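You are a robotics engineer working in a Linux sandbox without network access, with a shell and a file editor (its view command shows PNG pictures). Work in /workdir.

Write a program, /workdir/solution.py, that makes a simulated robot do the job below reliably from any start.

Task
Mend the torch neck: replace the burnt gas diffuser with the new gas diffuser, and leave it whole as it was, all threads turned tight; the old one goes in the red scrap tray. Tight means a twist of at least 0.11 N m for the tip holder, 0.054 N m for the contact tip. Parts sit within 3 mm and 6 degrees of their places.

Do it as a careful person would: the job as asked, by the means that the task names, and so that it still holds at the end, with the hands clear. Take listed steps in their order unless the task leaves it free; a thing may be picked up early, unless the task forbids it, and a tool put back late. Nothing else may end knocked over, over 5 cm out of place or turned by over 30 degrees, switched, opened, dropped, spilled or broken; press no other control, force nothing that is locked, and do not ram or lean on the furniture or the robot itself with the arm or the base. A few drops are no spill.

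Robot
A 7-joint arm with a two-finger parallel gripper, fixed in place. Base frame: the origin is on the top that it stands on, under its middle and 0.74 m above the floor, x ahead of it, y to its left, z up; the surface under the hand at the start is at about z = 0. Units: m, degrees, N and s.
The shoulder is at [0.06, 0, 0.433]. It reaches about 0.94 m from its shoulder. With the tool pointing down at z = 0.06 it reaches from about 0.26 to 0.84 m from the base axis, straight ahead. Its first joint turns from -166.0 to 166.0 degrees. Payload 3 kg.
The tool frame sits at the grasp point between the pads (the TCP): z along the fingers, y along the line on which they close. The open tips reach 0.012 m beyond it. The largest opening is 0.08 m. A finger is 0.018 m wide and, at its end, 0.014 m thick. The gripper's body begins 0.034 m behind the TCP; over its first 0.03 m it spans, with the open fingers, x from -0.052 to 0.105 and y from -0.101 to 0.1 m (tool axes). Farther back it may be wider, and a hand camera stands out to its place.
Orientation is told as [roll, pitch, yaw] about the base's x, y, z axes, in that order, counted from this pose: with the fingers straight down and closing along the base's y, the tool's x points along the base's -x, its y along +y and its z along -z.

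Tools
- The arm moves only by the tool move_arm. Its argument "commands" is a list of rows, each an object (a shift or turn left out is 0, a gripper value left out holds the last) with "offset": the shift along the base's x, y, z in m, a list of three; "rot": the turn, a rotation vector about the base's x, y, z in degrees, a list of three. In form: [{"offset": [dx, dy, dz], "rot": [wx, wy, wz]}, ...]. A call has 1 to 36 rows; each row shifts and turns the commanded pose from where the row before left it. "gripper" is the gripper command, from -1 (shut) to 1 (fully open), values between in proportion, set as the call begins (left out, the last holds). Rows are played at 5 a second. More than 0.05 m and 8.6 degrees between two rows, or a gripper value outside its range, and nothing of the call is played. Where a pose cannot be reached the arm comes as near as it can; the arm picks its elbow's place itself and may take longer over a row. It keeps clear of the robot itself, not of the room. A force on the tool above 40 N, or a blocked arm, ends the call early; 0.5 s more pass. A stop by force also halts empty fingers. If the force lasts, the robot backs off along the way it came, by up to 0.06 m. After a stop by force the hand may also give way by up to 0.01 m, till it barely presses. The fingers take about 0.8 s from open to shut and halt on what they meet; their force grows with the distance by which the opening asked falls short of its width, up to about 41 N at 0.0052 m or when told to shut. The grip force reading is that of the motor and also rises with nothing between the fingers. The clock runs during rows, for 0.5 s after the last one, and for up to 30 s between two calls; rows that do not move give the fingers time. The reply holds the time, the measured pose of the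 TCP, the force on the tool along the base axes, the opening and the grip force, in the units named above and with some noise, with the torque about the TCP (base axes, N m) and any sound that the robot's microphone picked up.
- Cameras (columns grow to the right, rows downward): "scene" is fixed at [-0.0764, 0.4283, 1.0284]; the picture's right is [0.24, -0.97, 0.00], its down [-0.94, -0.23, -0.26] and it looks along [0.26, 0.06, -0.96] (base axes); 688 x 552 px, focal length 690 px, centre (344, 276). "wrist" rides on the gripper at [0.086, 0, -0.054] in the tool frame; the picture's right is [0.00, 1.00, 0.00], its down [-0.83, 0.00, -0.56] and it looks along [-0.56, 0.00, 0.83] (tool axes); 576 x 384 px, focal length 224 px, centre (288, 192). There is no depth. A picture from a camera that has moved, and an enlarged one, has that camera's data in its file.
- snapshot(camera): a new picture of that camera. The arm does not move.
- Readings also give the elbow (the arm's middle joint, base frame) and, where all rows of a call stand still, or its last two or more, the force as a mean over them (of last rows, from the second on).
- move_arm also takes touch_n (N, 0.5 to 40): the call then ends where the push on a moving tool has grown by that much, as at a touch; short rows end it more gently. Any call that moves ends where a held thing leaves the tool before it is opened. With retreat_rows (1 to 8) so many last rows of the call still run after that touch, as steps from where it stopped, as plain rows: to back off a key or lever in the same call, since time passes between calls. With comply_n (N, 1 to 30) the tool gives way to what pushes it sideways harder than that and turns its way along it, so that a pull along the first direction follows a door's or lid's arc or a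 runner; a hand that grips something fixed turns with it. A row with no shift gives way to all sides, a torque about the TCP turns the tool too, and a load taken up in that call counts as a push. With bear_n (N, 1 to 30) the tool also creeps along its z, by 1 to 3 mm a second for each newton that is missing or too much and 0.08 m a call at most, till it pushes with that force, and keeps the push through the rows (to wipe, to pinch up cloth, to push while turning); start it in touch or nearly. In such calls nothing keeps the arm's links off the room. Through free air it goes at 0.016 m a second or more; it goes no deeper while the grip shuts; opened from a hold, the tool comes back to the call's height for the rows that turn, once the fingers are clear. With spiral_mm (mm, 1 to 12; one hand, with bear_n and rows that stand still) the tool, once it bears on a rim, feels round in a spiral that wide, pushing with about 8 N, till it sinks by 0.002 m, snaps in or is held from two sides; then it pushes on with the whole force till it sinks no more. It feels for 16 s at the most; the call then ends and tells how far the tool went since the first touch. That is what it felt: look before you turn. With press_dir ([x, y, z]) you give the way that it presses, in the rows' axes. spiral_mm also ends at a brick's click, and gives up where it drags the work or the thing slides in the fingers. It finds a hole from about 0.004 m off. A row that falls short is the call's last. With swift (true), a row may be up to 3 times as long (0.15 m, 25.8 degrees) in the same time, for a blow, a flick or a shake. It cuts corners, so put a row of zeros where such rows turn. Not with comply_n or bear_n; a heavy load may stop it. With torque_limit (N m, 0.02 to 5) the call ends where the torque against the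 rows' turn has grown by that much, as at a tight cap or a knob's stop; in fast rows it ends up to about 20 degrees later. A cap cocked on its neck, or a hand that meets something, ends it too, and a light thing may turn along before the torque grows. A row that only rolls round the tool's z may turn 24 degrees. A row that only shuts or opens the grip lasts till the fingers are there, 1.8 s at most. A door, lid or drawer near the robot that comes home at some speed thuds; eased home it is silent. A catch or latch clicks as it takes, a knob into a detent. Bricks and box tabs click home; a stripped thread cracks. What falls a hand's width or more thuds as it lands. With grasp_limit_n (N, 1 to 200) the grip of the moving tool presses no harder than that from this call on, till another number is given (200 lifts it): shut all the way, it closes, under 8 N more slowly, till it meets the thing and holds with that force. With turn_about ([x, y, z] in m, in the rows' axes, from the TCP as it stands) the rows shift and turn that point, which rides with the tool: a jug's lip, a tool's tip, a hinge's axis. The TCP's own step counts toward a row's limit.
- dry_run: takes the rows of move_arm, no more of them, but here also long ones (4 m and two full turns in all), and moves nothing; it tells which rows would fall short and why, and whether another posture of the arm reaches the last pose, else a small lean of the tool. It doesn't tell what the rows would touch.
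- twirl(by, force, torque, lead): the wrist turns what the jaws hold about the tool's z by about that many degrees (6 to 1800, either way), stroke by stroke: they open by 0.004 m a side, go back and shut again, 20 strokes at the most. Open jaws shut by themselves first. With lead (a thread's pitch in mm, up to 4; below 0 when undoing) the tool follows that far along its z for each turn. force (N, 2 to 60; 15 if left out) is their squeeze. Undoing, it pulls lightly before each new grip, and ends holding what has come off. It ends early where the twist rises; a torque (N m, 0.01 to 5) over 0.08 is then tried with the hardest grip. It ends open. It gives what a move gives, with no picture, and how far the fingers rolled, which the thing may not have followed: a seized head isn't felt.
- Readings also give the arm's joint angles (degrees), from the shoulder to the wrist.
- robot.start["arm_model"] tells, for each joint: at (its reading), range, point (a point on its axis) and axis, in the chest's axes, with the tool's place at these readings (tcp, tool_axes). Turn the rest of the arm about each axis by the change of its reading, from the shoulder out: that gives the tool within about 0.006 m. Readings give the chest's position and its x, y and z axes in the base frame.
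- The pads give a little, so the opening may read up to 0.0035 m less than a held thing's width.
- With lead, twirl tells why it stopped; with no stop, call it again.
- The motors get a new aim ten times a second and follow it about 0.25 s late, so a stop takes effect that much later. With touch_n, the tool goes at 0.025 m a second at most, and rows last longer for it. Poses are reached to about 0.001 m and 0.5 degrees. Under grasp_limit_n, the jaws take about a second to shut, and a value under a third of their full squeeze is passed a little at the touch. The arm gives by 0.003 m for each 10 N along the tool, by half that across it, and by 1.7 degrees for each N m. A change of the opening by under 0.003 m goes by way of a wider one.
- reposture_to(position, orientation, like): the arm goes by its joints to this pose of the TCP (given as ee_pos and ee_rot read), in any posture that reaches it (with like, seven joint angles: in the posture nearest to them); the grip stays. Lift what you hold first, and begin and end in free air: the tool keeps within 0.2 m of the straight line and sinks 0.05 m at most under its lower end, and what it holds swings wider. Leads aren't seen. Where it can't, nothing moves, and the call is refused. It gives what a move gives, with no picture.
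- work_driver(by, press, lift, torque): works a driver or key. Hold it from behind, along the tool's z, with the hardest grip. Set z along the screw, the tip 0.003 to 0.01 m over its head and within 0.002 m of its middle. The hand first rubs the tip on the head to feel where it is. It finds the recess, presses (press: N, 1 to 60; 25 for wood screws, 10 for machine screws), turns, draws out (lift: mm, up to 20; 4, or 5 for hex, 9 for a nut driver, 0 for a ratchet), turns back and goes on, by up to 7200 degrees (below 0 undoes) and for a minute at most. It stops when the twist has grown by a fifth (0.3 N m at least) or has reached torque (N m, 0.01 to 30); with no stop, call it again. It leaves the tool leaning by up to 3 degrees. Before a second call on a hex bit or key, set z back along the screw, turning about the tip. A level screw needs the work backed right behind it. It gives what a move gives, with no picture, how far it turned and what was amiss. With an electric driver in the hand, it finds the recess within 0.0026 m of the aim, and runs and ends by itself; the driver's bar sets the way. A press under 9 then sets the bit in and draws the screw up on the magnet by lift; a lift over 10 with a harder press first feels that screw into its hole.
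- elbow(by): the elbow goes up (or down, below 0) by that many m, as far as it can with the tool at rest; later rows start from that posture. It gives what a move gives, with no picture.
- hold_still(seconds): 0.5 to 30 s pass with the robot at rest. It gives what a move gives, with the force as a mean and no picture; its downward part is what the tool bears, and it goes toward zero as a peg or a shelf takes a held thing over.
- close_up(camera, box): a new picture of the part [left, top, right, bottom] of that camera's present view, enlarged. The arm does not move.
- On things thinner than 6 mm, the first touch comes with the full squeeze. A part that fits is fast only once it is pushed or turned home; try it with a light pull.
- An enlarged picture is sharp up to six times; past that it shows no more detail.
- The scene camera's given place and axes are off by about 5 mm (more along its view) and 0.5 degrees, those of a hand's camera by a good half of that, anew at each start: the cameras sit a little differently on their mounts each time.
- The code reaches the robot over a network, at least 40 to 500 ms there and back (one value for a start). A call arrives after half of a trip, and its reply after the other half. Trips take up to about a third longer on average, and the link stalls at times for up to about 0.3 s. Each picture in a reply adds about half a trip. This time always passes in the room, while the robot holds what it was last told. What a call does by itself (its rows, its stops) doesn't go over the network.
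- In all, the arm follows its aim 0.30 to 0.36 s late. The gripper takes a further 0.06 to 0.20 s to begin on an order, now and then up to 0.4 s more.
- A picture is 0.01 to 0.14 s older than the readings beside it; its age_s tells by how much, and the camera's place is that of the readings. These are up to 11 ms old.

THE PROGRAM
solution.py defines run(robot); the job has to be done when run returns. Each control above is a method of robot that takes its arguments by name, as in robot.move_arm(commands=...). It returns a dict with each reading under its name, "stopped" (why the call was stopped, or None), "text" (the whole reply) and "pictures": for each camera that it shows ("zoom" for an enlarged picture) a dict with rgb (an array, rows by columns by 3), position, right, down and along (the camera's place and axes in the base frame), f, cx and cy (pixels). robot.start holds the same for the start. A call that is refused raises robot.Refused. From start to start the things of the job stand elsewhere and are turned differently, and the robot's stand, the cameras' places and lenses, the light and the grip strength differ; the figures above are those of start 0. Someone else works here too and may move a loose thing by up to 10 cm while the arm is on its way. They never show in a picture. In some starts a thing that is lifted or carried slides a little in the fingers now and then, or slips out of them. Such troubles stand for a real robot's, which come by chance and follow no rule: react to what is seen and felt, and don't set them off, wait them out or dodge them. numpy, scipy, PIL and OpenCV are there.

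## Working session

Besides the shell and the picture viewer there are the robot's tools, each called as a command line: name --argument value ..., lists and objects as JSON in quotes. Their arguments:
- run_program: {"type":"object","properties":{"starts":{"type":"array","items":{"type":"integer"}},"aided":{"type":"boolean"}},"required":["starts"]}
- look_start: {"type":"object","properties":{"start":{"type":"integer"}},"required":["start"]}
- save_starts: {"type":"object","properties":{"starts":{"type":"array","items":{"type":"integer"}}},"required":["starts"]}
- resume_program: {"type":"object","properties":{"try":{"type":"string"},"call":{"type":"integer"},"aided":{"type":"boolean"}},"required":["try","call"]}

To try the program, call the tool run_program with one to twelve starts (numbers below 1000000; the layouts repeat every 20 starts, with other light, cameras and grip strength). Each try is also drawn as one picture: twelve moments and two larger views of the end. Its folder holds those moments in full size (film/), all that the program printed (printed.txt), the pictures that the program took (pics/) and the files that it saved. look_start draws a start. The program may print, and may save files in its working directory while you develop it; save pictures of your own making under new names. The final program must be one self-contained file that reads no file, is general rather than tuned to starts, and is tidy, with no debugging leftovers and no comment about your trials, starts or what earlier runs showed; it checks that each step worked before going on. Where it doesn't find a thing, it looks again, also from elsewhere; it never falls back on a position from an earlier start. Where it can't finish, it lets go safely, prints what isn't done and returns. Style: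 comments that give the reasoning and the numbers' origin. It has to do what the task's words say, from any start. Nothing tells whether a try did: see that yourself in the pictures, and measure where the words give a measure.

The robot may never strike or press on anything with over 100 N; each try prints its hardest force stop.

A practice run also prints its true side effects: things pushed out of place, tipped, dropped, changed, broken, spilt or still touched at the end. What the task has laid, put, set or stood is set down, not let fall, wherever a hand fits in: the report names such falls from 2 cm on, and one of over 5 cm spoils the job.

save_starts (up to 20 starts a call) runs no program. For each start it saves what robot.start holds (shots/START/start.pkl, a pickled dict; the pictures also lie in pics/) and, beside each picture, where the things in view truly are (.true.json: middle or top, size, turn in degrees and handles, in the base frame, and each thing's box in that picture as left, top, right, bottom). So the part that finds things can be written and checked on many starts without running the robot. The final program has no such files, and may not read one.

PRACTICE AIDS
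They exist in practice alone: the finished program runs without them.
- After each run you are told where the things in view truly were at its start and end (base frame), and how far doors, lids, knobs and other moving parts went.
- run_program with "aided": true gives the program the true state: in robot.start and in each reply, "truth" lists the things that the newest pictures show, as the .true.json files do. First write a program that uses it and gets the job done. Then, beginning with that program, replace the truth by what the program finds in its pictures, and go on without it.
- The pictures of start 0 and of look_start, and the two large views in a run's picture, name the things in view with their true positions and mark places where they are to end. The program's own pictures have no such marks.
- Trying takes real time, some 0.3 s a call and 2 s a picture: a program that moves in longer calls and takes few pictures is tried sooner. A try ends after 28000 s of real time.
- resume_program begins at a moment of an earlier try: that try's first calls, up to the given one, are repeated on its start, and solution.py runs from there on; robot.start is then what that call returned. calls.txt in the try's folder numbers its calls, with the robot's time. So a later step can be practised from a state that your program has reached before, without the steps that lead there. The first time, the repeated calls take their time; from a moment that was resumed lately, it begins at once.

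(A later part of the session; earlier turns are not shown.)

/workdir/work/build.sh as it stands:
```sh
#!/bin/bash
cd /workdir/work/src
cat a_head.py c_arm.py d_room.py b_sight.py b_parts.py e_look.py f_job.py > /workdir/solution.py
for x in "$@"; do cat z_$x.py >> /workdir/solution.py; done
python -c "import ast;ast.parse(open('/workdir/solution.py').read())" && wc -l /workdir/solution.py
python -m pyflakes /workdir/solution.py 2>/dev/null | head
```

```bash
cd /workdir/work/src; sed -n 1,280p f_job.py
```

```text
# ---------------------------------------------------------------- the job

# The holder's thread: 1.25 mm a turn, four turns deep. A stroke is whole sixths of a turn, to meet the flats again.
PITCH, THREAD_DEPTH, STROKE = 0.00125, 0.005, 240.0
# Twice the six strokes that it takes.
MOST_STROKES = 12
# Room between jaw and part when open.
JAW_PLAY = 0.006
# The contact tip's width, and the TCP's height over the holder's foot at which the pads meet only the tip.
TIP_WIDTH, TIP_GRIP = 0.0115, 0.042
# A shove this long takes a part from the torch's neck to beyond its plate.
SHOVE = 0.07


def crowding(pose, width, solids, play=JAW_PLAY):
    """A cost for what the fingers, open for that width or shut on it, and the hand lack of a comfortable clearance;
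    None if they would touch or the arm could not lift from there."""
    fingers = min(finger_gap(pose, opening, solids) for opening in {width, width + 2 * play})
    if fingers < 0.0005 or overreach(pose) or overreach(pose.moved(LIFT * UP)):
        return None
    hand = hand_gap(pose, solids)
    return 3000 * (max(0.012 - hand, 0) + 2 * max(0.005 - fingers, 0)) if hand > 0.003 else None


def standing_lean(part, hold):
    """The lean nearest to upright at which hand and camera clear the bench, if the part then stays up."""
    for tilt in range(0, part.steady + 1, 5):
        pitch = hold.lean - tilt * np.sign(hold.lean)
        heights = Pose(None, 0.0, pitch).axes[2]
        if (HAND @ heights).min() - (part.points(hold) @ heights).min() > 0.005 and abs(pitch) < 80:
            return pitch
    return None


class Mender(Workplace):
    """Handles the parts. While one is in the hand, it is held, and hold tells how."""

    def __init__(self, robot):
        super().__init__(robot)
        self.tries = 0

    # ---- gripping and letting go

    def open_for(self, width):
        self.arm.open(width + 2 * JAW_PLAY)

    def grip(self, part):
        """Shuts the jaws on the part. The pads' give and the holder's corners make the width vary by 0.0025 m;
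        a lying part may be caught where it is thinner."""
        arm = self.arm
        arm.shut()
        part.known = False
        if not (part.width - 0.003 if stands(part) else EMPTY) < arm.width < part.span(arm.axes) + 0.003:
            raise Trouble(f'the jaws did not get the {part.name}')
        self.held, self.hold, arm.holding = part, part.hold_in(arm.p, arm.axes), True

    def release(self):
        arm, part = self.arm, self.held
        part.rests(self.held_foot(), arm.axes @ self.hold.axis)
        self.held = self.hold = None
        self.open_for(part.width)

    def check_hold(self):
        """Looks at the held part. A slide of under 0.006 m is taken up by feeling for the touch; after a longer
        one, or a swing that the part would not right by itself, the way has to be planned anew."""
        arm, part, before = self.arm, self.held, self.hold
        picture = Picture(self.robot.snapshot(camera='wrist')['pictures']['wrist'], arm.axes @ self.camera_error)
        seen = part.fit_held(picture, arm.p, arm.axes, before)
        hold = Hold((seen.foot - arm.p) @ arm.axes * [1, 0, 1], seen.axis @ arm.axes)
        slide = abs(hold.foot @ hold.axis - before.foot @ before.axis)
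        if seen.score > GOOD_MATCH and (slide > 0.006 or abs(hold.lean - before.lean) > part.steady + 3):
            self.hold = hold
            raise Trouble(f'the {part.name} has slid in the fingers')

    def holding_pose(self, foot, yaw):
        """The downward pose that puts the held part's foot there."""
        pose = Pose(foot, yaw)
        return pose.moved(-pose.axes @ self.hold.foot)

    def held_foot(self):
        return self.arm.p + self.arm.axes @ self.hold.foot

    # ---- taking parts from the bench

    def tip_heights(self, part):
        """How low the fingertips may go: to 0.0015 m over the part's floor, or over a higher one beside it if they
        then still reach down to a lying part's axis, or 0.006 m below a standing part's top."""
        middle = part.middle(part)
        floor, highest = self.floor(middle), part.foot[2] + part.height - 0.006 if stands(part) else middle[2]
        return 0.0015 + np.array([floor] + [height for height in FLOORS.values() if floor < height < highest - 0.001])

    def grip_poses(self, part, turned, heights):
        """Places for the hand, turned like that, with their costs."""
        tips = (finger_points(part.span(turned.axes) + 2 * JAW_PLAY) @ turned.axes[2]).min()
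        grips = (part.grip,) if stands(part) else part.lying_grips
        asides = (0, -0.003, 0.003) if stands(part) or part.short else (0,)
        for height, along, aside in product(heights, grips, asides):
            point = part.foot + along * part.axis + aside * heading(turned.yaw)
            pose = turned._replace(p=at_height(point, max(point[2], height - tips)))
            yield 1000 * (abs(aside) + 3 * (height - heights[0])) + AWKWARD * (along != grips[0]), pose

    def lead_in(self, part, pose):
        """The pose from which the part is looked at before that grasp."""
        return pose.backed(VIEW_GAP + max(part.height - part.grip, 0) * stands(part))

    def grasp_cost(self, part, pose, solids):
        """A standing part is best gripped upright; a lying one with a lean towards its top end, so that the opposite
        lean stands it up, and failing that anyhow, to be laid down in the open."""
        if stands(part):
            cost = AWKWARD * bool(pose.pitch or pose.roll) + abs(pose.pitch) / 2
        else:
            lean = standing_lean(part, part.hold_in(pose.p, pose.axes))
            cost = CLUMSY + abs(pose.pitch) / 2 if lean is None else abs(lean) / 2
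        blind = not in_view(part.middle(part), self.lead_in(part, pose).p + pose.axes @ self.camera, solids)
        return cost + 60 * abs(part.axis @ pose.axes[:, 1]) + DOUBTFUL * blind + self.turning_cost(pose.yaw)

    def grasps(self, part, orientations):
        """Options for gripping the part: the best one for each of these orientations."""
        solids, itself, heights, options = self.solids(part), [Solid(part.points(part))], self.tip_heights(part), []
        for turned in orientations:
            found = []
            for cost, pose in self.grip_poses(part, turned, heights):
                crowded = crowding(pose, part.span(pose.axes), solids)
                if crowded is not None and hand_gap(pose, itself) > 0.002:
                    found.append((cost + crowded + self.grasp_cost(part, pose, solids), pose))
                    if not crowded:
                        break
            options += sorted(found, key=cost_of)[:1]
        return options

    def all_grasps(self, part):
        """A part may be gripped with a lean if it is far off or hemmed in. The jaws turn it square as they shut, so
        they may be rolled a little to a short standing one, and askew to a lying one."""
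        leans = [(pitch, 0) for pitch in range(-30, 51, 10 if stands(part) else 5)]
        yaws = yaws_like(self.square_yaw(part), part.foot, 10)
        if stands(part):
            leans += [(0, roll) for roll in (10, -10, 15, -15) if part.short]
        else:
            skews = abs(wrap(2 * (yaws - bearing(part.axis)))) / 2
            yaws = [*yaws_like(bearing(part.axis), part.foot, 180), *yaws[skews < (20 if part.short else 35)]]
        return self.grasps(part, [Pose(None, yaw, *lean) for yaw, lean in product(yaws, leans)])

    def take_from_bench(self, part, grasps):
        """Looks at the part from just above, since it may have been moved meanwhile, and grips it if it is there."""
        arm, foot, axis = self.arm, part.foot, part.axis
        self.open_for(part.width)
        pose = self.approach(grasps, partial(self.lead_in, part))
        self.look_closely(part)
        if part.short and part.axis @ axis < 0:
            # Ring and diffuser look the same from both ends.
            part.foot, part.axis = part.foot + part.height * part.axis, -part.axis
        if not part.known or part.axis @ axis < 0.9 or np.linalg.norm(part.foot - foot) > 0.015:
            part.known = False
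            raise Trouble(f'the {part.name} is not where it was')
        turn = 0.0 if stands(part) else wrap(bearing(part.axis) - bearing(axis))
        poses = cheapest(self.grasps(part, [pose._replace(yaw=pose.yaw + turn)]))
        if not poses:
            raise Trouble(f'the {part.name} needs another grip')
        self.open_for(part.span(poses[0].axes))
        arm.go(self.lead_in(part, poses[0]).backed(-0.01))
        if arm.go(poses[0], step=0.004, rest=1, touch_n=5) and np.linalg.norm(arm.p - poses[0].p) > 0.003:
            raise Trouble(f'the fingers met something beside the {part.name}')
        self.grip(part)
        arm.go(arm.aim.backed(LIFT), step=0.01)
        self.tries = 0

    def shoving_poses(self, part, side, way):
        """Options for setting the shut fingertips down 0.004 m behind the part, with a flat face towards that side,
        such that they can go that way."""
        solids, itself, options = self.solids(part), [Solid(part.points(part))], []
        middle = part.middle(part)
        behind = middle + (((part.points(part) - middle) @ heading(side)).min() - 0.018) * heading(side)
        for yaw, pitch, aside, height in product(yaws_like(side, middle, 90), range(-30, 51, 10), (0, -0.006, 0.006),
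                                                 self.tip_heights(part)):
            pose = Pose(behind + aside * heading(side + 90), yaw, pitch).backed(FINGER_REACH)
            pose = pose.at_height(height - (finger_points(0.0) @ pose.axes[2]).min())
            costs = list(takewhile(lambda cost: cost is not None,
                                   (crowding(pose.moved(step * way / 4), 0.0, solids, 0.0) for step in range(5))))
            if len(costs) == 5 and min(hand_gap(pose, itself), finger_gap(pose, 0.0, itself)) > 0.002 \
                    and not self.mishaps_at(pose):
                options.append((max(costs) + 1000 * (height + abs(aside)) + self.turning_cost(yaw), pose))
        return options

    def shove(self, part):
        """Pushes a hemmed-in part towards the open bench; tells whether there was room for that. By their friction
        the fingers can take it along 30 degrees aslant, as off a wall."""
        arm, solids, goals = self.arm, self.solids(part), self.parking_places()[:60]
        low = self.under(part.middle(part)) + 0.003 * UP
        sides = self.square_yaw(part) + np.arange(0, 360, 30)
        if not stands(part) and not part.short:
            sides = [*sides[::3], *bearing(part.axis) + np.arange(0, 360, 90)]
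        pushes = [(side, length * heading(side + slant))
                  for side, slant, length in product(sides, (0, 30, -30), (SHOVE, SHOVE / 2))]
        for side, way in sorted(pushes, key=lambda push: np.linalg.norm(goals - low - push[1], axis=1).min()):
            options = in_view(low, low + way, solids) and self.shoving_poses(part, side, way)
            if options:
                break
        else:
            return False
        arm.open(0.0)
        pose = self.approach(options, partial(self.lead_in, part))
        self.shunned.append(pose)
        part.known = False
        if not arm.go(pose, step=0.004, rest=1, touch_n=5):
            arm.go(pose.moved(way), step=0.004, rest=1, touch_n=8)
        arm.go(arm.aim.backed(LIFT), step=0.01)
        self.open_for(part.width)
        return True

    # ---- setting parts down

    def settings(self, place, pitches, cost):
        """Options for setting the held part down with its middle over that place; the first pitch is the best."""
        part, solids, options = self.held, self.solids(), []
        lowest = np.vstack([self.load, finger_points(part.width)])
        for yaw, pitch in product(yaws_like(self.arm.aim.yaw, place, 20), pitches):
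            pose = Pose(self.under(place), yaw, pitch)
            pose = pose.moved(-at_height(pose.axes @ part.middle(self.hold), (lowest @ pose.axes[2]).min()))
            crowded = crowding(pose.moved(0.001 * UP), part.width, solids)
            if crowded is not None:
                options.append((cost + crowded + self.turning_cost(yaw) + abs(pitch - pitches[0]) / 2, pose))
        return options

    def lower(self, pose):
        """Feels down at 0.01 m/s, which overshoots a touch by about 10 N, lets go, and sees where the part is."""
        arm, part = self.arm, self.held
        touched = arm.go(pose.moved(-0.012 * UP), step=0.002, touch_n=3)
        if not touched or arm.p[2] - pose.p[2] > 0.012:
            raise Trouble(f'the {part.name} did not touch down where it should')
        self.release()
        arm.go(arm.aim.at_height(part.points(part)[:, 2].max() + VIEW_GAP), step=0.02, rest=1)
        if not self.look_closely(part):
            self.search(part)

    def parking_places(self):
        """Bare bench near the torch and in easy reach, best first: 0.05 m from everything for the fingers, 0.12 m
        from anything tall for the palm, and 0.15 m from wherever the palm has to come down later."""
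        places = patch(self.torch, 0.4, 0.02)
        places = np.column_stack([places, np.zeros(len(places))])
        around = places[:, None] + np.array([0.05 * heading(angle) for angle in range(0, 360, 45)])
        bare = np.max([picture.at(picture.colours['bench'], around) for picture, _ in self.overviews], axis=0)
        span = np.linalg.norm((places - SHOULDER)[:, :2], axis=1)
        places = places[(bare.min(axis=1) > 0.5) & (span > 0.36) & (span < 0.66)]
        solids = self.solids() + PEDESTAL
        room = [solid.distance(places + 0.003 * UP) - 0.05 for solid in solids]
        room += [solid.distance(places + 0.05 * UP) - 0.12 for solid in solids if solid.high[2] > 0.04]
        room += [np.linalg.norm(places[:, :2] - other[:2], axis=1) - 0.15
                 for other in [self.places[TRAY]] + [part.foot for part in self.parts if part.known]]
        cost = np.linalg.norm(places - self.torch, axis=1) - 5 * np.minimum(np.min(room, axis=0), 0)
        return places[np.argsort(cost)]

    def park(self):
        """Stands the held part on the bench; if the grip does not allow that, lays it down, top end to the robot."""
        part, hold, options = self.held, self.hold, []
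        lean = standing_lean(part, hold)
        pitches = (hold.lean - 90 * np.sign(hold.lean)) * np.array([1, 0.7, 0.4]) if lean is None else [lean]
        for rank, place in enumerate(self.parking_places()[:60:12]):
            options += [(cost + 30 * (pose.axes @ hold.axis) @ unit(place), pose)
                        for cost, pose in self.settings(place, pitches, 3 * rank)]
        pose = self.approach(options, lambda pose: pose.moved(LIFT * UP))
        self.check_hold()
        self.lower(pose)
        return self.on_bench(part)

    def find_tray(self):
        """Looks for the tray from where the hand is, and else from above; under the hand, half of it is hidden."""
        last = self.places[TRAY]
        for picture, _ in chain([(self.snap(), None)], self.overviews_round(at_height(last, 0.0))):
            pose, score = TRAY.find([picture], last, 0.2)
            if score > 0.2:
                return pose
        raise Failure('the scrap tray is not to be seen')

    def tray_settings(self):
        """Options for setting the held part down in the tray: in its middle, or off it or leaning if that is far."""
        tray, options = self.places[TRAY], []
        lean = self.hold.lean if abs(self.hold.lean) < 45 else self.arm.aim.pitch
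        for offset in box((0, -0.03, 0.03), (0, -0.015, 0.015), (0,)):
            options += self.settings(placed(offset, tray, tray[2]), lean + np.array([0, 12, -12, 24]),
                                     200 * np.linalg.norm(offset))
```

```bash
cd /workdir/work/src; sed -n 281,540p f_job.py; cat z_dev.py z_drops.py; cat ../tr.sh
```

```text
        return options

    def scrap(self):
        """Sets the held part down in the tray, after a look from 0.11 m at where the tray is now."""
        self.approach(self.tray_settings(), lambda pose: pose.moved(0.11 * UP))
        self.places[TRAY] = self.find_tray()
        self.lower(self.approach(self.tray_settings(), lambda pose: pose.moved(LIFT * UP)))
        return self.in_tray(self.burnt)

    # ---- work on the torch

    def clear_height(self):
        """The height of what is on the torch."""
        return max([STEM_TOP] + [part.foot[2] + part.height for part in self.parts if self.on_torch(part)])

    def first_yaw(self, yaw):
        """The lowest yaw over the torch that is whole sixths of a turn from this one."""
        return yaws_like(yaw, self.torch, 60)[0]

    def regrip(self, yaw):
        """Opens, rolls to that yaw and grips the holder again."""
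        arm, holder = self.arm, self.holder
        self.release()
        holder.rests(at_height(self.torch, holder.foot[2]))
        pose = Pose(holder.foot + holder.grip * UP, arm.aim.yaw)
        arm.play([pose] + line(pose, pose._replace(yaw=yaw), turn=24))
        self.grip(holder)

    def screw(self, degrees, pace, press=0.0, **options):
        """Turns the holder about the torch's axis by pace degrees a row, following its thread; tells whether a
        twist stopped it. After a jolt, the next stroke carries on."""
        arm, foot = self.arm, at_height(self.torch, self.held_foot()[2] - press)
        turns = np.linspace(0, degrees, int(np.ceil(abs(degrees) / pace)) + 1)
        poses = [self.holding_pose(foot + turn / 360 * PITCH * UP, arm.aim.yaw + turn) for turn in turns]
        try:
            return arm.play(poses, **options)
        except Jolt:
            return False

    def unscrew(self):
        """Undoes stroke by stroke, until the holder follows a lift of 0.003 m (about 10 N while it is still fast)."""
        arm = self.arm
        first = self.first_yaw(arm.aim.yaw)
        for _ in range(MOST_STROKES):
            self.screw(first + STROKE - arm.aim.yaw, 24)
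            height = self.held_foot()[2]
            if height > self.holder.seat + THREAD_DEPTH - 0.001:
                arm.shift(0.003, rest=1)
                if self.held_foot()[2] - height > 0.0018:
                    return
                arm.shift(-0.003)
            self.regrip(first)
        raise Trouble('the tip holder does not come off')

    def take_from_torch(self, part):
        arm = self.arm
        # The holder has two flats square to a yaw of 30 degrees from the torch's plate.
        yaws = [self.first_yaw(self.places[TORCH][2] + 30)] if part is self.holder else \
            yaws_like(arm.aim.yaw, self.torch, 30)
        self.open_for(part.width)
        pose = self.approach([(self.turning_cost(yaw), Pose(part.foot + part.grip * UP, yaw)) for yaw in yaws],
                             lambda pose: pose.at_height(self.clear_height() + FINGER_REACH + CLEARANCE))
        if arm.go(pose, step=0.005, rest=1, touch_n=8):
            part.known = False
            raise Trouble(f'the fingers met something over the {part.name}')
        self.grip(part)
        if part is self.holder:
            self.unscrew()
        arm.give_way()
        # Slowly at first: the nozzle's push fit lets go at about 10 N.
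        arm.shift(0.012, step=0.002)
        arm.shift(self.clear_height() + LIFT - self.held_foot()[2], step=0.01)

    def thread_on(self, depth, yaws, push=0):
        """Lowers the held part over the stem until its foot is at that height; a push fit gets its push. Where the
        part meets a rim on the way, it feels round for the opening. The lowest rim is 0.006 m over the seat, so a
        part that goes no deeper and is under 0.0045 m short has only slid in the fingers."""
        arm, part, clear = self.arm, self.held, self.clear_height() + LIFT
        pose = self.approach([(self.turning_cost(yaw), self.holding_pose(at_height(self.torch, depth), yaw))
                              for yaw in yaws], lambda pose: pose.moved((clear - depth) * UP))
        self.check_hold()
        for _ in range(4):
            if not arm.go(arm.aim.at_height(pose.p[2] - 0.01), step=0.002, touch_n=6):
                break
            if push and arm.p[2] - pose.p[2] < 0.012:
                arm.go(arm.aim.at_height(pose.p[2] - 0.01), step=0.001, touch_n=push)
            short = arm.p[2] - pose.p[2]
            if short < 0.0025 or 'snap' in arm.reply['text']:
                return
            arm.play([arm.aim] * 5, bear_n=8, spiral_mm=4)
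            if np.linalg.norm((arm.p - pose.p)[:2]) > 0.005:
                break
            if arm.p[2] - pose.p[2] > short - 0.001:
                if short < 0.0045:
                    return
                break
        arm.go(arm.aim.at_height(pose.p[2] + clear - depth), step=0.004)
        raise Trouble(f'the {part.name} does not go on')

    def leave_on_torch(self):
        """Lets go, and tells whether the part is seen on its seat. The pictures tell a height on the torch to
        0.002 m; what is not home is 0.005 m or more too high."""
        part = self.held
        self.release()
        self.arm.go(self.arm.aim.at_height(self.clear_height() + FINGER_REACH + CLEARANCE), step=0.01)
        self.search(part)
        return self.on_torch(part) and abs(part.foot[2] - part.seat) < 0.003

    def slip_on(self):
        """Puts the held part on its seat; the nozzle snaps home at about 10 N."""
        self.thread_on(self.held.seat, yaws_like(self.arm.aim.yaw, self.torch, 30), 16 * (self.held is self.nozzle))
        return self.leave_on_torch()

    def screw_on(self):
        """Runs the holder in until it seats, and tightens it beyond the 0.11 N m asked for: the torque's noise is
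        0.02 N m, and the pads slip at about 0.25 N m."""
        highest = bearing(self.torch - SHOULDER) + YAW_RANGE[1]
        self.thread_on(self.holder.seat + THREAD_DEPTH, highest - np.array([10, 35, 60]))
        start = self.arm.aim.yaw
        for stroke in range(MOST_STROKES):
            # The thread takes under a press, and the seat is six strokes in. A stop comes 0.3 s late: slow down for it.
            if stroke < 5:
                self.screw(-STROKE, 24, press=0.0015 * (stroke == 0))
            elif self.screw(-STROKE, 8, torque_limit=0.06):
                break
            self.regrip(start)
        else:
            raise Trouble('the tip holder does not seat')
        tight = False
        for limit in (0.13, 0.18):
            self.regrip(self.first_yaw(self.arm.aim.yaw) + 120)
            tight |= self.screw(-50, 2, torque_limit=limit)
        return self.leave_on_torch() and tight

    def tighten_tip(self):
        """Turns the contact tip on until it holds against twice the 0.054 N m asked for; tells whether it did."""
        arm = self.arm
        self.open_for(TIP_WIDTH)
        point = at_height(self.torch, self.holder.seat + TIP_GRIP)
        pose = self.approach([(abs(turn - 90), Pose(point, bearing(self.torch) + turn)) for turn in (90, 45, 0)],
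                             lambda pose: pose.moved(0.04 * UP))
        arm.go(pose, step=0.005, rest=1, touch_n=8)
        arm.shut()
        if abs(arm.width - TIP_WIDTH) > 0.0025:
            raise Trouble('the jaws did not get the contact tip')
        tight = arm.go(pose._replace(yaw=pose.yaw - 70), turn=2, torque_limit=0.11)
        self.open_for(TIP_WIDTH)
        arm.shift(0.04, step=0.01)
        return tight

    # ---- the whole

    def take(self, part):
        """Takes the part from wherever it is, once everything that is still needed is accounted for."""
        for other in (part, self.nozzle, self.holder, self.ring, self.new):
            if not other.known:
                self.search(other)
        if self.on_torch(part):
            self.take_from_torch(part)
            return
        self.tries += 1
        grasps = self.all_grasps(part)
        # Where there is no grasp, or three in a row have failed, the part has to be moved first.
        if (not grasps or self.tries % 4 == 0) and self.shove(part):
            return
        if not grasps:
            part.known = False
            raise Trouble(f'there is no way to grip the {part.name}')
        self.take_from_bench(part, grasps)

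    def bring(self, part, put):
        """One round of taking a part and putting it; tells whether it was then seen in its place. A part goes on
        the torch only if it is freshly gripped and upright; otherwise the next round parks it first."""
        to_torch = put in (self.slip_on, self.screw_on)
        if self.held and (to_torch or self.held is not part):
            self.park()
        if not self.held:
            self.take(part)
        return self.held is part and not (to_torch and abs(self.hold.lean) > 3) and put()

    def get_clear(self):
        """Backs off after a trouble, with the part unless it has left the fingers or is on the torch's stem."""
        arm, part = self.arm, self.held
        on_stem = part and self.over_torch(self.held_foot()) and self.held_foot()[2] < self.clear_height()
        if part and (on_stem or not arm.holding):
            self.release()
            part.known = False
            # A fallen part rolls for a while.
            self.robot.hold_still(seconds=3)
        elif not part:
            arm.open(arm.opening)
        path = line(arm.aim, within_reach(arm.aim.moved(LIFT * UP) if self.held else arm.aim.backed(0.06)), 0.01)
        if arm.p[2] < 0.25 and arm.can_play(path):
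            arm.play(path)

    def persist(self, step):
        """Repeats a step until it tells that it is done, getting clear after each trouble. A trouble that has come
        five times is not chance."""
        troubles, troubled = Counter(), False
        for _ in range(20):
            try:
                if troubled:
                    self.get_clear()
                troubled = False
                if step():
                    return
            except (Trouble, self.robot.Refused) as trouble:
                troubles[str(trouble)] += 1
                if troubles[str(trouble)] == 5:
                    raise Failure(trouble) from trouble
                print(f'Trying again: {trouble}.')
                self.shunned.append(self.goal)
                troubled = True
        raise Failure('it went wrong time and again')

    def withdraw(self):
        """Sets down what is still in the hand and takes the hand up, clear of everything."""
        if self.held:
            self.park()
        self.rise()
        return True

    def steps(self):
        return [('survey the bench', self.survey),
                ('find the new diffuser', partial(self.search, self.new)),
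                ('take the nozzle off', partial(self.bring, self.nozzle, self.park)),
                ('unscrew the tip holder', partial(self.bring, self.holder, self.park)),
                ('take the spatter ring off', partial(self.bring, self.ring, self.park)),
                ('scrap the burnt diffuser', partial(self.bring, self.burnt, self.scrap)),
                ('put the new diffuser on', partial(self.bring, self.new, self.slip_on)),
                ('put the spatter ring on', partial(self.bring, self.ring, self.slip_on)),
                ('screw the tip holder tight', partial(self.bring, self.holder, self.screw_on)),
                ('tighten the contact tip', self.tighten_tip),
                ('push the nozzle on', partial(self.bring, self.nozzle, self.slip_on))]

    def mend(self):
        """Does the steps in their order, and gives the names of those that are not done."""
        undone, steps = [], self.steps()
        for number, (name, step) in enumerate(steps):
            try:
                self.persist(step)
            except Failure as failure:
                print(f'Cannot {name}: {failure}.')
                # The torch can be mended without the burnt diffuser, once that is off; every other step is needed.
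                if 'scrap' not in name or self.on_torch(self.burnt):
                    return undone + [name for name, _ in steps[number:]]
                undone.append(name)
        return undone


def run(robot):
    mender = Mender(robot)
    undone = mender.mend()
    try:
        mender.persist(mender.withdraw)
    except Failure:
        undone.append('take the hand clear')
    print(f'Not done: {"; ".join(undone)}.' if undone else 'The torch is mended and the burnt diffuser is scrapped.')


import json, functools, time
np.set_printoptions(precision=4,suppress=True,linewidth=200)
LOG=[]; NAMES={'nozzle':'gas nozzle','tip holder':'tip holder','spatter ring':'spatter ring','burnt diffuser':'burnt gas diffuser','new diffuser':'new gas diffuser'}
HALF={'nozzle':.0485,'tip holder':.013,'spatter ring':.0045,'burnt diffuser':.008,'new diffuser':.008}
OUT=open('trace.txt','w'); DROPS=[]; JOINTS=open('joints.txt','w')
def say(*a): print(*a,file=OUT,flush=True)
class Spy:
    def __init__(s,r): s._r=r; s.start=r.start; s.Refused=r.Refused; s.T={}; s.last=r.start; s.job=None; s.tag=''; s.n=0; s.inhand=None; s.carried={}; s.note(r.start)
    def note(s,r):
        j=s.job
        for t in r.get('truth',[]):
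            o=s.T.get(t['name']); k='centre' if 'centre' in t else 'top'
            if o and k in o and np.linalg.norm(np.subtract(o[k],t[k]))>.008 and np.linalg.norm(np.subtract(t[k],s.last['ee_pos']))>.06 and not (j and j.held and t['name'] in (NAMES[j.held.name],'contact tip')): say('   MOVED',t['name'],o[k],t[k],t.get('tilt'),s.last['time_s'])
            s.T[t['name']]=t
        if j and j.held and NAMES[j.held.name] in [t['name'] for t in r.get('truth',[])] and 'ee_pos' in r:
            t=s.T[NAMES[j.held.name]]; A=Rotation.from_euler('xyz',r['ee_rot'],degrees=True).as_matrix()@TOOL_DOWN
            d=((np.array(t['centre'])-r['ee_pos'])@A-j.hold.foot-j.hold.axis*HALF[j.held.name])*1000
            if (s.inhand is None and np.abs(d).max()>1.8) or (s.inhand is not None and np.abs(d-s.inhand).max()>1.8): say('     inhand' if s.inhand is None else '   SLID',j.held.name,d.round(1),'tilt',t['tilt'],'w',r['grip_width'],r['time_s']); s.inhand=d
            if s.inhand is None: s.inhand=d
        elif not (j and j.held): s.inhand=None
    def drop(s,k):
        j=s.job; rows=k['commands']
        if not (j.held and len(k)==1 and np.linalg.norm(np.sum([r['offset'] for r in rows],axis=0)[:2])>.06): return None
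        key=(j.held.name,s.tag.split(':')[0]); plan=[d for d in DROPS if d[:2]==key]
        if not plan: return None
        DROPS.remove(plan[0]); w=np.cumsum([np.linalg.norm(r['offset'][:2]) for r in rows]); i=int(np.argmax(w>=w[-1]*plan[0][2]))
        if i: s._r.move_arm(commands=rows[:i])
        s._r.move_arm(commands=rows[i:i+3],gripper=float((j.held.width+.012)/.04-1))
        r=dict(s._r.move_arm(commands=[{}],gripper=-1.0)); r['stopped']='the held thing left the tool'; say('   FORCED DROP',key,r['ee_pos'])
        return r
    def __getattr__(s,n):
        def f(**k):
            s.n+=1
            try: r=(s.drop(k) if n=='move_arm' and DROPS else None) or getattr(s._r,n)(**k)
            except s.Refused as e: say('  REFUSED',n,e); raise
            if 'ee_pos' in r: s.last=r
            if 'joint angles' in r: print(r['ee_pos'],r['ee_rot'],r['joint angles'],file=JOINTS,flush=True)
            s.note(r)
            if n=='elbow': say('     elbow',r['joint angles'])
            elif r['stopped'] or 'out of reach' in r['text'] or 'heard' in r or 'fall short' in r['text'] or 'spiral_mm' in k:
                say('    !',s.n,n,{a:b for a,b in k.items() if a not in('commands','like')},r.get('time_s'),r.get('ee_pos'),r.get('ee_rot'),'F',r.get('force'),'Tz',r.get('ft_torque',[0]*3)[2],'w',r.get('grip_width'),(r['stopped'] or '')[:70],r.get('heard',''),[l[:230] for l in r['text'].split('\n') if 'short' in l or 'spiral' in l])
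            if r.get('pictures'):
                j=s.job
                LOG.append(dict(tag=s.tag,kind=n,p=s.last['ee_pos'],rot=s.last['ee_rot'],w=s.last['grip_width'],err=j.camera_error.tolist(),places={f.colour:p.tolist() for f,p in j.places.items()},hold=j.hold and [x.tolist() for x in j.hold],parts={p.name:[p.foot.tolist(),p.axis.tolist()] for p in j.parts if p.known},truth=list(s.T.values()))); json.dump(LOG,open('log.json','w'))
            return r
        return f
def traced(cls,name,after=None,quiet=False):
    inner=getattr(cls,name)
    @functools.wraps(inner)
    def f(self,*a,**k):
        spy=self.robot; part=a[0] if a and isinstance(a[0],Part) else self.held; old=spy.tag
        spy.tag=name+(':'+part.name if part else '')
        if not quiet: say(f"[{spy.n} t={spy.last['time_s']} pic{len(LOG)}]",spy.tag)
        try: r=inner(self,*a,**k)
        except (Trouble,Failure) as e: say('   TROUBLE in',name,e,SC); SC.clear(); raise
        finally: spy.tag=old
        if after: after(self,part,r)
        return r
    setattr(cls,name,f)
def seen(self,part,r):
    t=self.robot.T.get(NAMES[part.name])
    e=None if not part.known or t is None else ((part.foot+part.axis*HALF[part.name]-t['centre'])*1000).round(1)
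    say('     seen',part.name,r,part.foot,'' if part.axis[2]>.99 else part.axis,'err',e,' '.join(SC),'' if t is None or (r and t['tilt']<3) else (t['centre'],t['tilt'])); SC.clear()
def laid(self,part,r):
    T=self.robot.T; SC.clear()
    say('     camera',self.camera_error*1000,self.places[TORCH],sorted(f.colour for f in self.places),T.get('gas nozzle',{}).get('centre'))
SC=[]
_fit=Part.fit_resting
def fit_(self,p,m,reach,floor,lying=False):
    r=_fit(self,p,m,reach,floor,lying); SC.append(('tw' if reach==.005 else 'L' if lying else 'S')+f'{r.score*100:.0f}'); return r
Part.fit_resting=fit_
_dbt=Workplace.doubts
def dbt_(self,part,w,p,seen):
    r=_dbt(self,part,w,p,seen); SC.append(f'b{part.brightness(p,seen):.0f}'+'?'*int(r)); return r
Workplace.doubts=dbt_
_held=Part.fit_held
def held_(self,p,tcp,A,hold):
    r=_held(self,p,tcp,A,hold); h=Hold((r.foot-tcp)@A,r.axis@A)
    say(f'     hold {r.score:.2f} slide {1000*(hold.foot@hold.axis-h.foot@h.axis):.1f} swing {h.lean-hold.lean:.0f}'); return r
Part.fit_held=held_
_match=Part.match
def match_(self,p,f,a,blur):
    r=_match(self,p,f,a,blur)
    if blur==2.0 and len(f)>100: SC.append(f'{r.max():.2f}')
    return r
Part.match=match_
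for n in 'straighten find_torch shove take_from_bench park scrap take_from_torch unscrew thread_on screw_on tighten_tip'.split(): traced(Mender,n)
traced(Mender,'check_hold',quiet=True); traced(Mender,'search',seen); traced(Mender,'look_closely',seen,True); traced(Mender,'look_at_torch',seen,True); traced(Mender,'calibrate',laid)
_grip=Mender.grip
def grip_(self,part):
    if part is not self.holder or part.foot[2]<.07: say('     grip',self.arm.reply['ee_pos'],self.arm.reply['ee_rot'])
    try: _grip(self,part)
    except Trouble: say('     width',self.arm.width); raise
Mender.grip=grip_
_init=Mender.__init__
def init_(self,robot): _init(self,robot); robot.job=self
Mender.__init__=init_
_run=run
def run(robot):
    if 'plan_drops' in globals(): DROPS.extend(plan_drops(robot))
    _run(Spy(robot))


def plan_drops(robot):
    P={0:[.3072,.3082],1:[.2758,.3528],2:[.4763,.0849],3:[.0582,.5182],4:[.4325,.22],5:[.1014,.4023],6:[.0394,.5178],7:[.3983,.2508],8:[-.2262,.3423],9:[.4283,-.2212],10:[.1897,.5065],11:[.1504,.4386],12:[.3416,.3428],13:[.3488,.4159],14:[.0892,.5258],15:[.3444,.2504],16:[.4313,.1018],17:[.2648,.3657],18:[.4796,.0733],19:[.3958,.1589]}
    n=min(P,key=lambda k:np.linalg.norm(np.subtract(P[k],robot.start['ee_pos'][:2])))
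    N,H,R,B,W='nozzle','tip holder','spatter ring','burnt diffuser','new diffuser'
    plans=[[(N,'park',.5),(W,'thread_on',.4)],[(H,'park',.4),(R,'thread_on',.5)],[(R,'park',.3),(N,'thread_on',.6)],[(B,'scrap',.5),(H,'thread_on',.6)],
           [(N,'park',.25),(B,'scrap',.2)],[(W,'thread_on',.7),(H,'park',.7)]]
    say('layout',n,plans[n%6]); return list(plans[n%6])
#!/bin/bash
# compact trace
sed -e 's/stopped in row \([0-9]*\): the force on the tool changed by as much as was ask/row \1 touch/' -e 's/stopped in row \([0-9]*\): the torque grew by the amount asked.*/row \1 twist/' -e "s/the force on the tool passed its limit at 40 N.*/FORCE40/" -e 's/ move_arm//' -e 's/None None None F None Tz 0 w None//' "$1/trace.txt" | cut -c1-230
```

```bash
cd /workdir; work/build.sh dev
```

```text
1803 /workdir/solution.py
```

run_program --starts '[22,23,24,25,27,28,29,30]' --aided true

```text
start 22: the program ran to its end; ended at 573 s after 311 calls; force stops 0; side effects: none; picture: runs/037_start22/film.png
truly, at the start (base frame, m): new gas diffuser middle [0.817, 0.187, 0.022], turned -7.0 degrees; contact tip middle [0.55, 0.19, 0.161], turned 0.0 degrees; gas nozzle middle [0.55, 0.19, 0.133], turned 0.0 degrees; red scrap tray top [0.38, 0.278, 0.004], turned 39.0 degrees
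truly, at the end (base frame, m): contact tip middle [0.55, 0.19, 0.161], turned -136.0 degrees; gas nozzle middle [0.551, 0.19, 0.133], turned 1.0 degrees; burnt gas diffuser middle [0.38, 0.28, 0.012], turned -1.0 degrees; red scrap tray top [0.38, 0.278, 0.004], turned 39.0 degrees
Trying again: the new diffuser needs another grip.
The torch is mended and the burnt diffuser is scrapped.

start 23: the program ran to its end; ended at 526 s after 277 calls; force stops 0; side effects: none; picture: runs/037_start23/film.png
truly, at the start (base frame, m): new gas diffuser middle [0.26, 0.357, 0.008], turned -111.0 degrees; contact tip middle [0.19, 0.45, 0.161], turned -90.0 degrees; gas nozzle middle [0.19, 0.45, 0.133], turned -90.0 degrees; red scrap tray top [0.249, 0.681, 0.004], turned -55.0 degrees; scrap tray middle [0.249, 0.681, 0.015], turned -55.0 degrees
truly, at the end (base frame, m): contact tip middle [0.19, 0.45, 0.161], turned 159.0 degrees; gas nozzle middle [0.19, 0.45, 0.133], turned -92.0 degrees; burnt gas diffuser middle [0.249, 0.682, 0.012], turned -90.0 degrees; red scrap tray top [0.249, 0.681, 0.004], turned -55.0 degrees
The torch is mended and the burnt diffuser is scrapped.

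start 24: the program ran to its end; ended at 619 s after 294 calls; force stops 3, the hardest at 46 N; side effects: none; picture: runs/037_start24/film.png
truly, at the start (base frame, m): new gas diffuser middle [0.184, 0.366, 0.008], turned -53.0 degrees; contact tip middle [0.24, 0.5, 0.161], turned -90.0 degrees; gas nozzle middle [0.24, 0.5, 0.133], turned -90.0 degrees; red scrap tray top [0.138, 0.629, 0.004], turned -97.0 degrees; scrap tray middle [0.138, 0.629, 0.015], turned -97.0 degrees
truly, at the end (base frame, m): contact tip middle [0.24, 0.5, 0.161], turned 155.0 degrees; gas nozzle middle [0.24, 0.5, 0.133], turned -90.0 degrees; burnt gas diffuser middle [0.141, 0.629, 0.012], turned -99.0 degrees; red scrap tray top [0.138, 0.629, 0.004], turned -97.0 degrees
Trying again: the force on the hand was too high.
The torch is mended and the burnt diffuser is scrapped.

start 25: the program ran to its end; ended at 591 s after 304 calls; force stops 1, the hardest at 40 N; side effects: none; picture: runs/037_start25/film.png
truly, at the start (base frame, m): new gas diffuser middle [0.347, 0.147, 0.008], turned -20.0 degrees; contact tip middle [0.24, 0.4, 0.161], turned -90.0 degrees; gas nozzle middle [0.24, 0.4, 0.133], turned -90.0 degrees; red scrap tray top [0.15, 0.565, 0.004], turned -119.0 degrees; scrap tray middle [0.15, 0.565, 0.015], turned -119.0 degrees; leaflet middle [0.448, 0.533, 0.133], turned -94.0 degrees
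truly, at the end (base frame, m): contact tip middle [0.24, 0.4, 0.161], turned -176.0 degrees; gas nozzle middle [0.24, 0.4, 0.133], turned -90.0 degrees; burnt gas diffuser middle [0.153, 0.567, 0.012], turned -108.0 degrees; red scrap tray top [0.15, 0.565, 0.004], turned -119.0 degrees; leaflet middle [0.448, 0.533, 0.133], turned -94.0 degrees
Trying again: the new diffuser is not where it was.
The torch is mended and the burnt diffuser is scrapped.

start 27: the program ran to its end; ended at 366 s after 178 calls; force stops 1, the hardest at 40 N; side effects: torch burnt is still touched; torch ring is still touched; picture: runs/037_start27/film.png
truly, at the start (base frame, m): new gas diffuser middle [0.311, 0.308, 0.008], turned -133.0 degrees; contact tip middle [0.24, 0.5, 0.161], turned -90.0 degrees; gas nozzle middle [0.24, 0.5, 0.133], turned -90.0 degrees; red scrap tray top [0.198, 0.765, 0.004], turned -73.0 degrees
truly, at the end (base frame, m): new gas diffuser middle [0.311, 0.308, 0.008], turned -133.0 degrees; spatter ring middle [-0.04, 0.621, 0.021], turned 69.0 degrees; tip holder middle [0.139, 0.361, 0.013], turned 151.0 degrees; contact tip middle [0.139, 0.361, 0.036], turned 151.0 degrees; gas nozzle middle [0.08, 0.502, 0.049], turned -90.0 degrees; burnt gas diffuser middle [-0.04, 0.621, 0.008], turned 69.0 degrees; red scrap tray top [0.198, 0.765, 0.004], turned -73.0 degrees; scrap tray middle [0.198, 0.765, 0.015], turned -73.0 degrees
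Trying again: the spatter ring did not touch down where it should.
Trying again: the spatter ring did not touch down where it should.
Trying again: the spatter ring did not touch down where it should.
Trying again: the spatter ring did not touch down where it should.
Cannot take the spatter ring off: the spatter ring did not touch down where it should.
Trying again: the spatter ring did not touch down where it should.
Trying again: the spatter ring did not touch down where it should.
Trying again: the spatter ring did not touch down where it should.
Trying again: the spatter ring did not touch down where it should.
Not done: take the spatter ring off; scrap the burnt diffuser; put the new diffuser on; put the spatter ring on; screw the tip holder tight; tighten the contact tip; push the nozzle on; take the hand clear.

start 28: the program ran to its end; ended at 595 s after 288 calls; force stops 0; side effects: none; picture: runs/037_start28/film.png
truly, at the start (base frame, m): new gas diffuser middle [0.0, 0.455, 0.008], turned 132.0 degrees; contact tip middle [0.09, 0.55, 0.161], turned -90.0 degrees; gas nozzle middle [0.09, 0.55, 0.133], turned -90.0 degrees; red scrap tray top [-0.007, 0.809, 0.004], turned -73.0 degrees
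truly, at the end (base frame, m): contact tip middle [0.09, 0.55, 0.161], turned -126.0 degrees; gas nozzle middle [0.091, 0.55, 0.133], turned -90.0 degrees; burnt gas diffuser middle [-0.001, 0.781, 0.012], turned 169.0 degrees; red scrap tray top [-0.007, 0.809, 0.004], turned -73.0 degrees; leaflet middle [0.361, 0.5, 0.133], turned -108.0 degrees
Trying again: the new diffuser is not where it was.
The torch is mended and the burnt diffuser is scrapped.

start 29: the program ran to its end; ended at 335 s after 184 calls; force stops 0; side effects: torch burnt is still touched; torch ring is still touched; picture: runs/037_start29/film.png
truly, at the start (base frame, m): new gas diffuser middle [0.103, -0.236, 0.008], turned -95.0 degrees; gas nozzle middle [0.5, -0.24, 0.133], turned 180.0 degrees; red scrap tray top [0.755, -0.219, 0.004], turned -170.0 degrees
truly, at the end (base frame, m): new gas diffuser middle [0.103, -0.236, 0.008], turned -95.0 degrees; spatter ring middle [0.68, -0.042, 0.021], turned -3.0 degrees; tip holder middle [0.321, -0.342, 0.013], turned 41.0 degrees; contact tip middle [0.321, -0.342, 0.036], turned 41.0 degrees; burnt gas diffuser middle [0.68, -0.042, 0.008], turned -4.0 degrees; red scrap tray top [0.755, -0.219, 0.004], turned -170.0 degrees; scrap tray middle [0.755, -0.219, 0.015], turned -170.0 degrees
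Trying again: the spatter ring did not touch down where it should.
Trying again: the spatter ring did not touch down where it should.
Trying again: the spatter ring did not touch down where it should.
Trying again: the spatter ring did not touch down where it should.
Cannot take the spatter ring off: the spatter ring did not touch down where it should.
Trying again: the spatter ring did not touch down where it should.
Trying again: the spatter ring did not touch down where it should.
Trying again: the spatter ring did not touch down where it should.
Trying again: the spatter ring did not touch down where it should.
Not done: take the spatter ring off; scrap the burnt diffuser; put the new diffuser on; put the spatter ring on; screw the tip holder tight; tighten the contact tip; push the nozzle on; take the hand clear.

start 30: the program ran to its end; ended at 596 s after 316 calls; force stops 0; side effects: none; picture: runs/037_start30/film.png
truly, at the start (base frame, m): new gas diffuser middle [0.804, 0.232, 0.022], turned -51.0 degrees; contact tip middle [0.5, 0.24, 0.161], turned 0.0 degrees; gas nozzle middle [0.5, 0.24, 0.133], turned 0.0 degrees; red scrap tray top [0.24, 0.282, 0.004], turned -13.0 degrees; leaflet middle [0.567, 0.482, 0.133], turned -7.0 degrees
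truly, at the end (base frame, m): contact tip middle [0.5, 0.24, 0.161], turned -160.0 degrees; gas nozzle middle [0.5, 0.24, 0.133], turned 0.0 degrees; burnt gas diffuser middle [0.241, 0.283, 0.012], turned 0.0 degrees; red scrap tray top [0.24, 0.282, 0.004], turned -13.0 degrees; leaflet middle [0.567, 0.482, 0.133], turned -7.0 degrees
The torch is mended and the burnt diffuser is scrapped.
```

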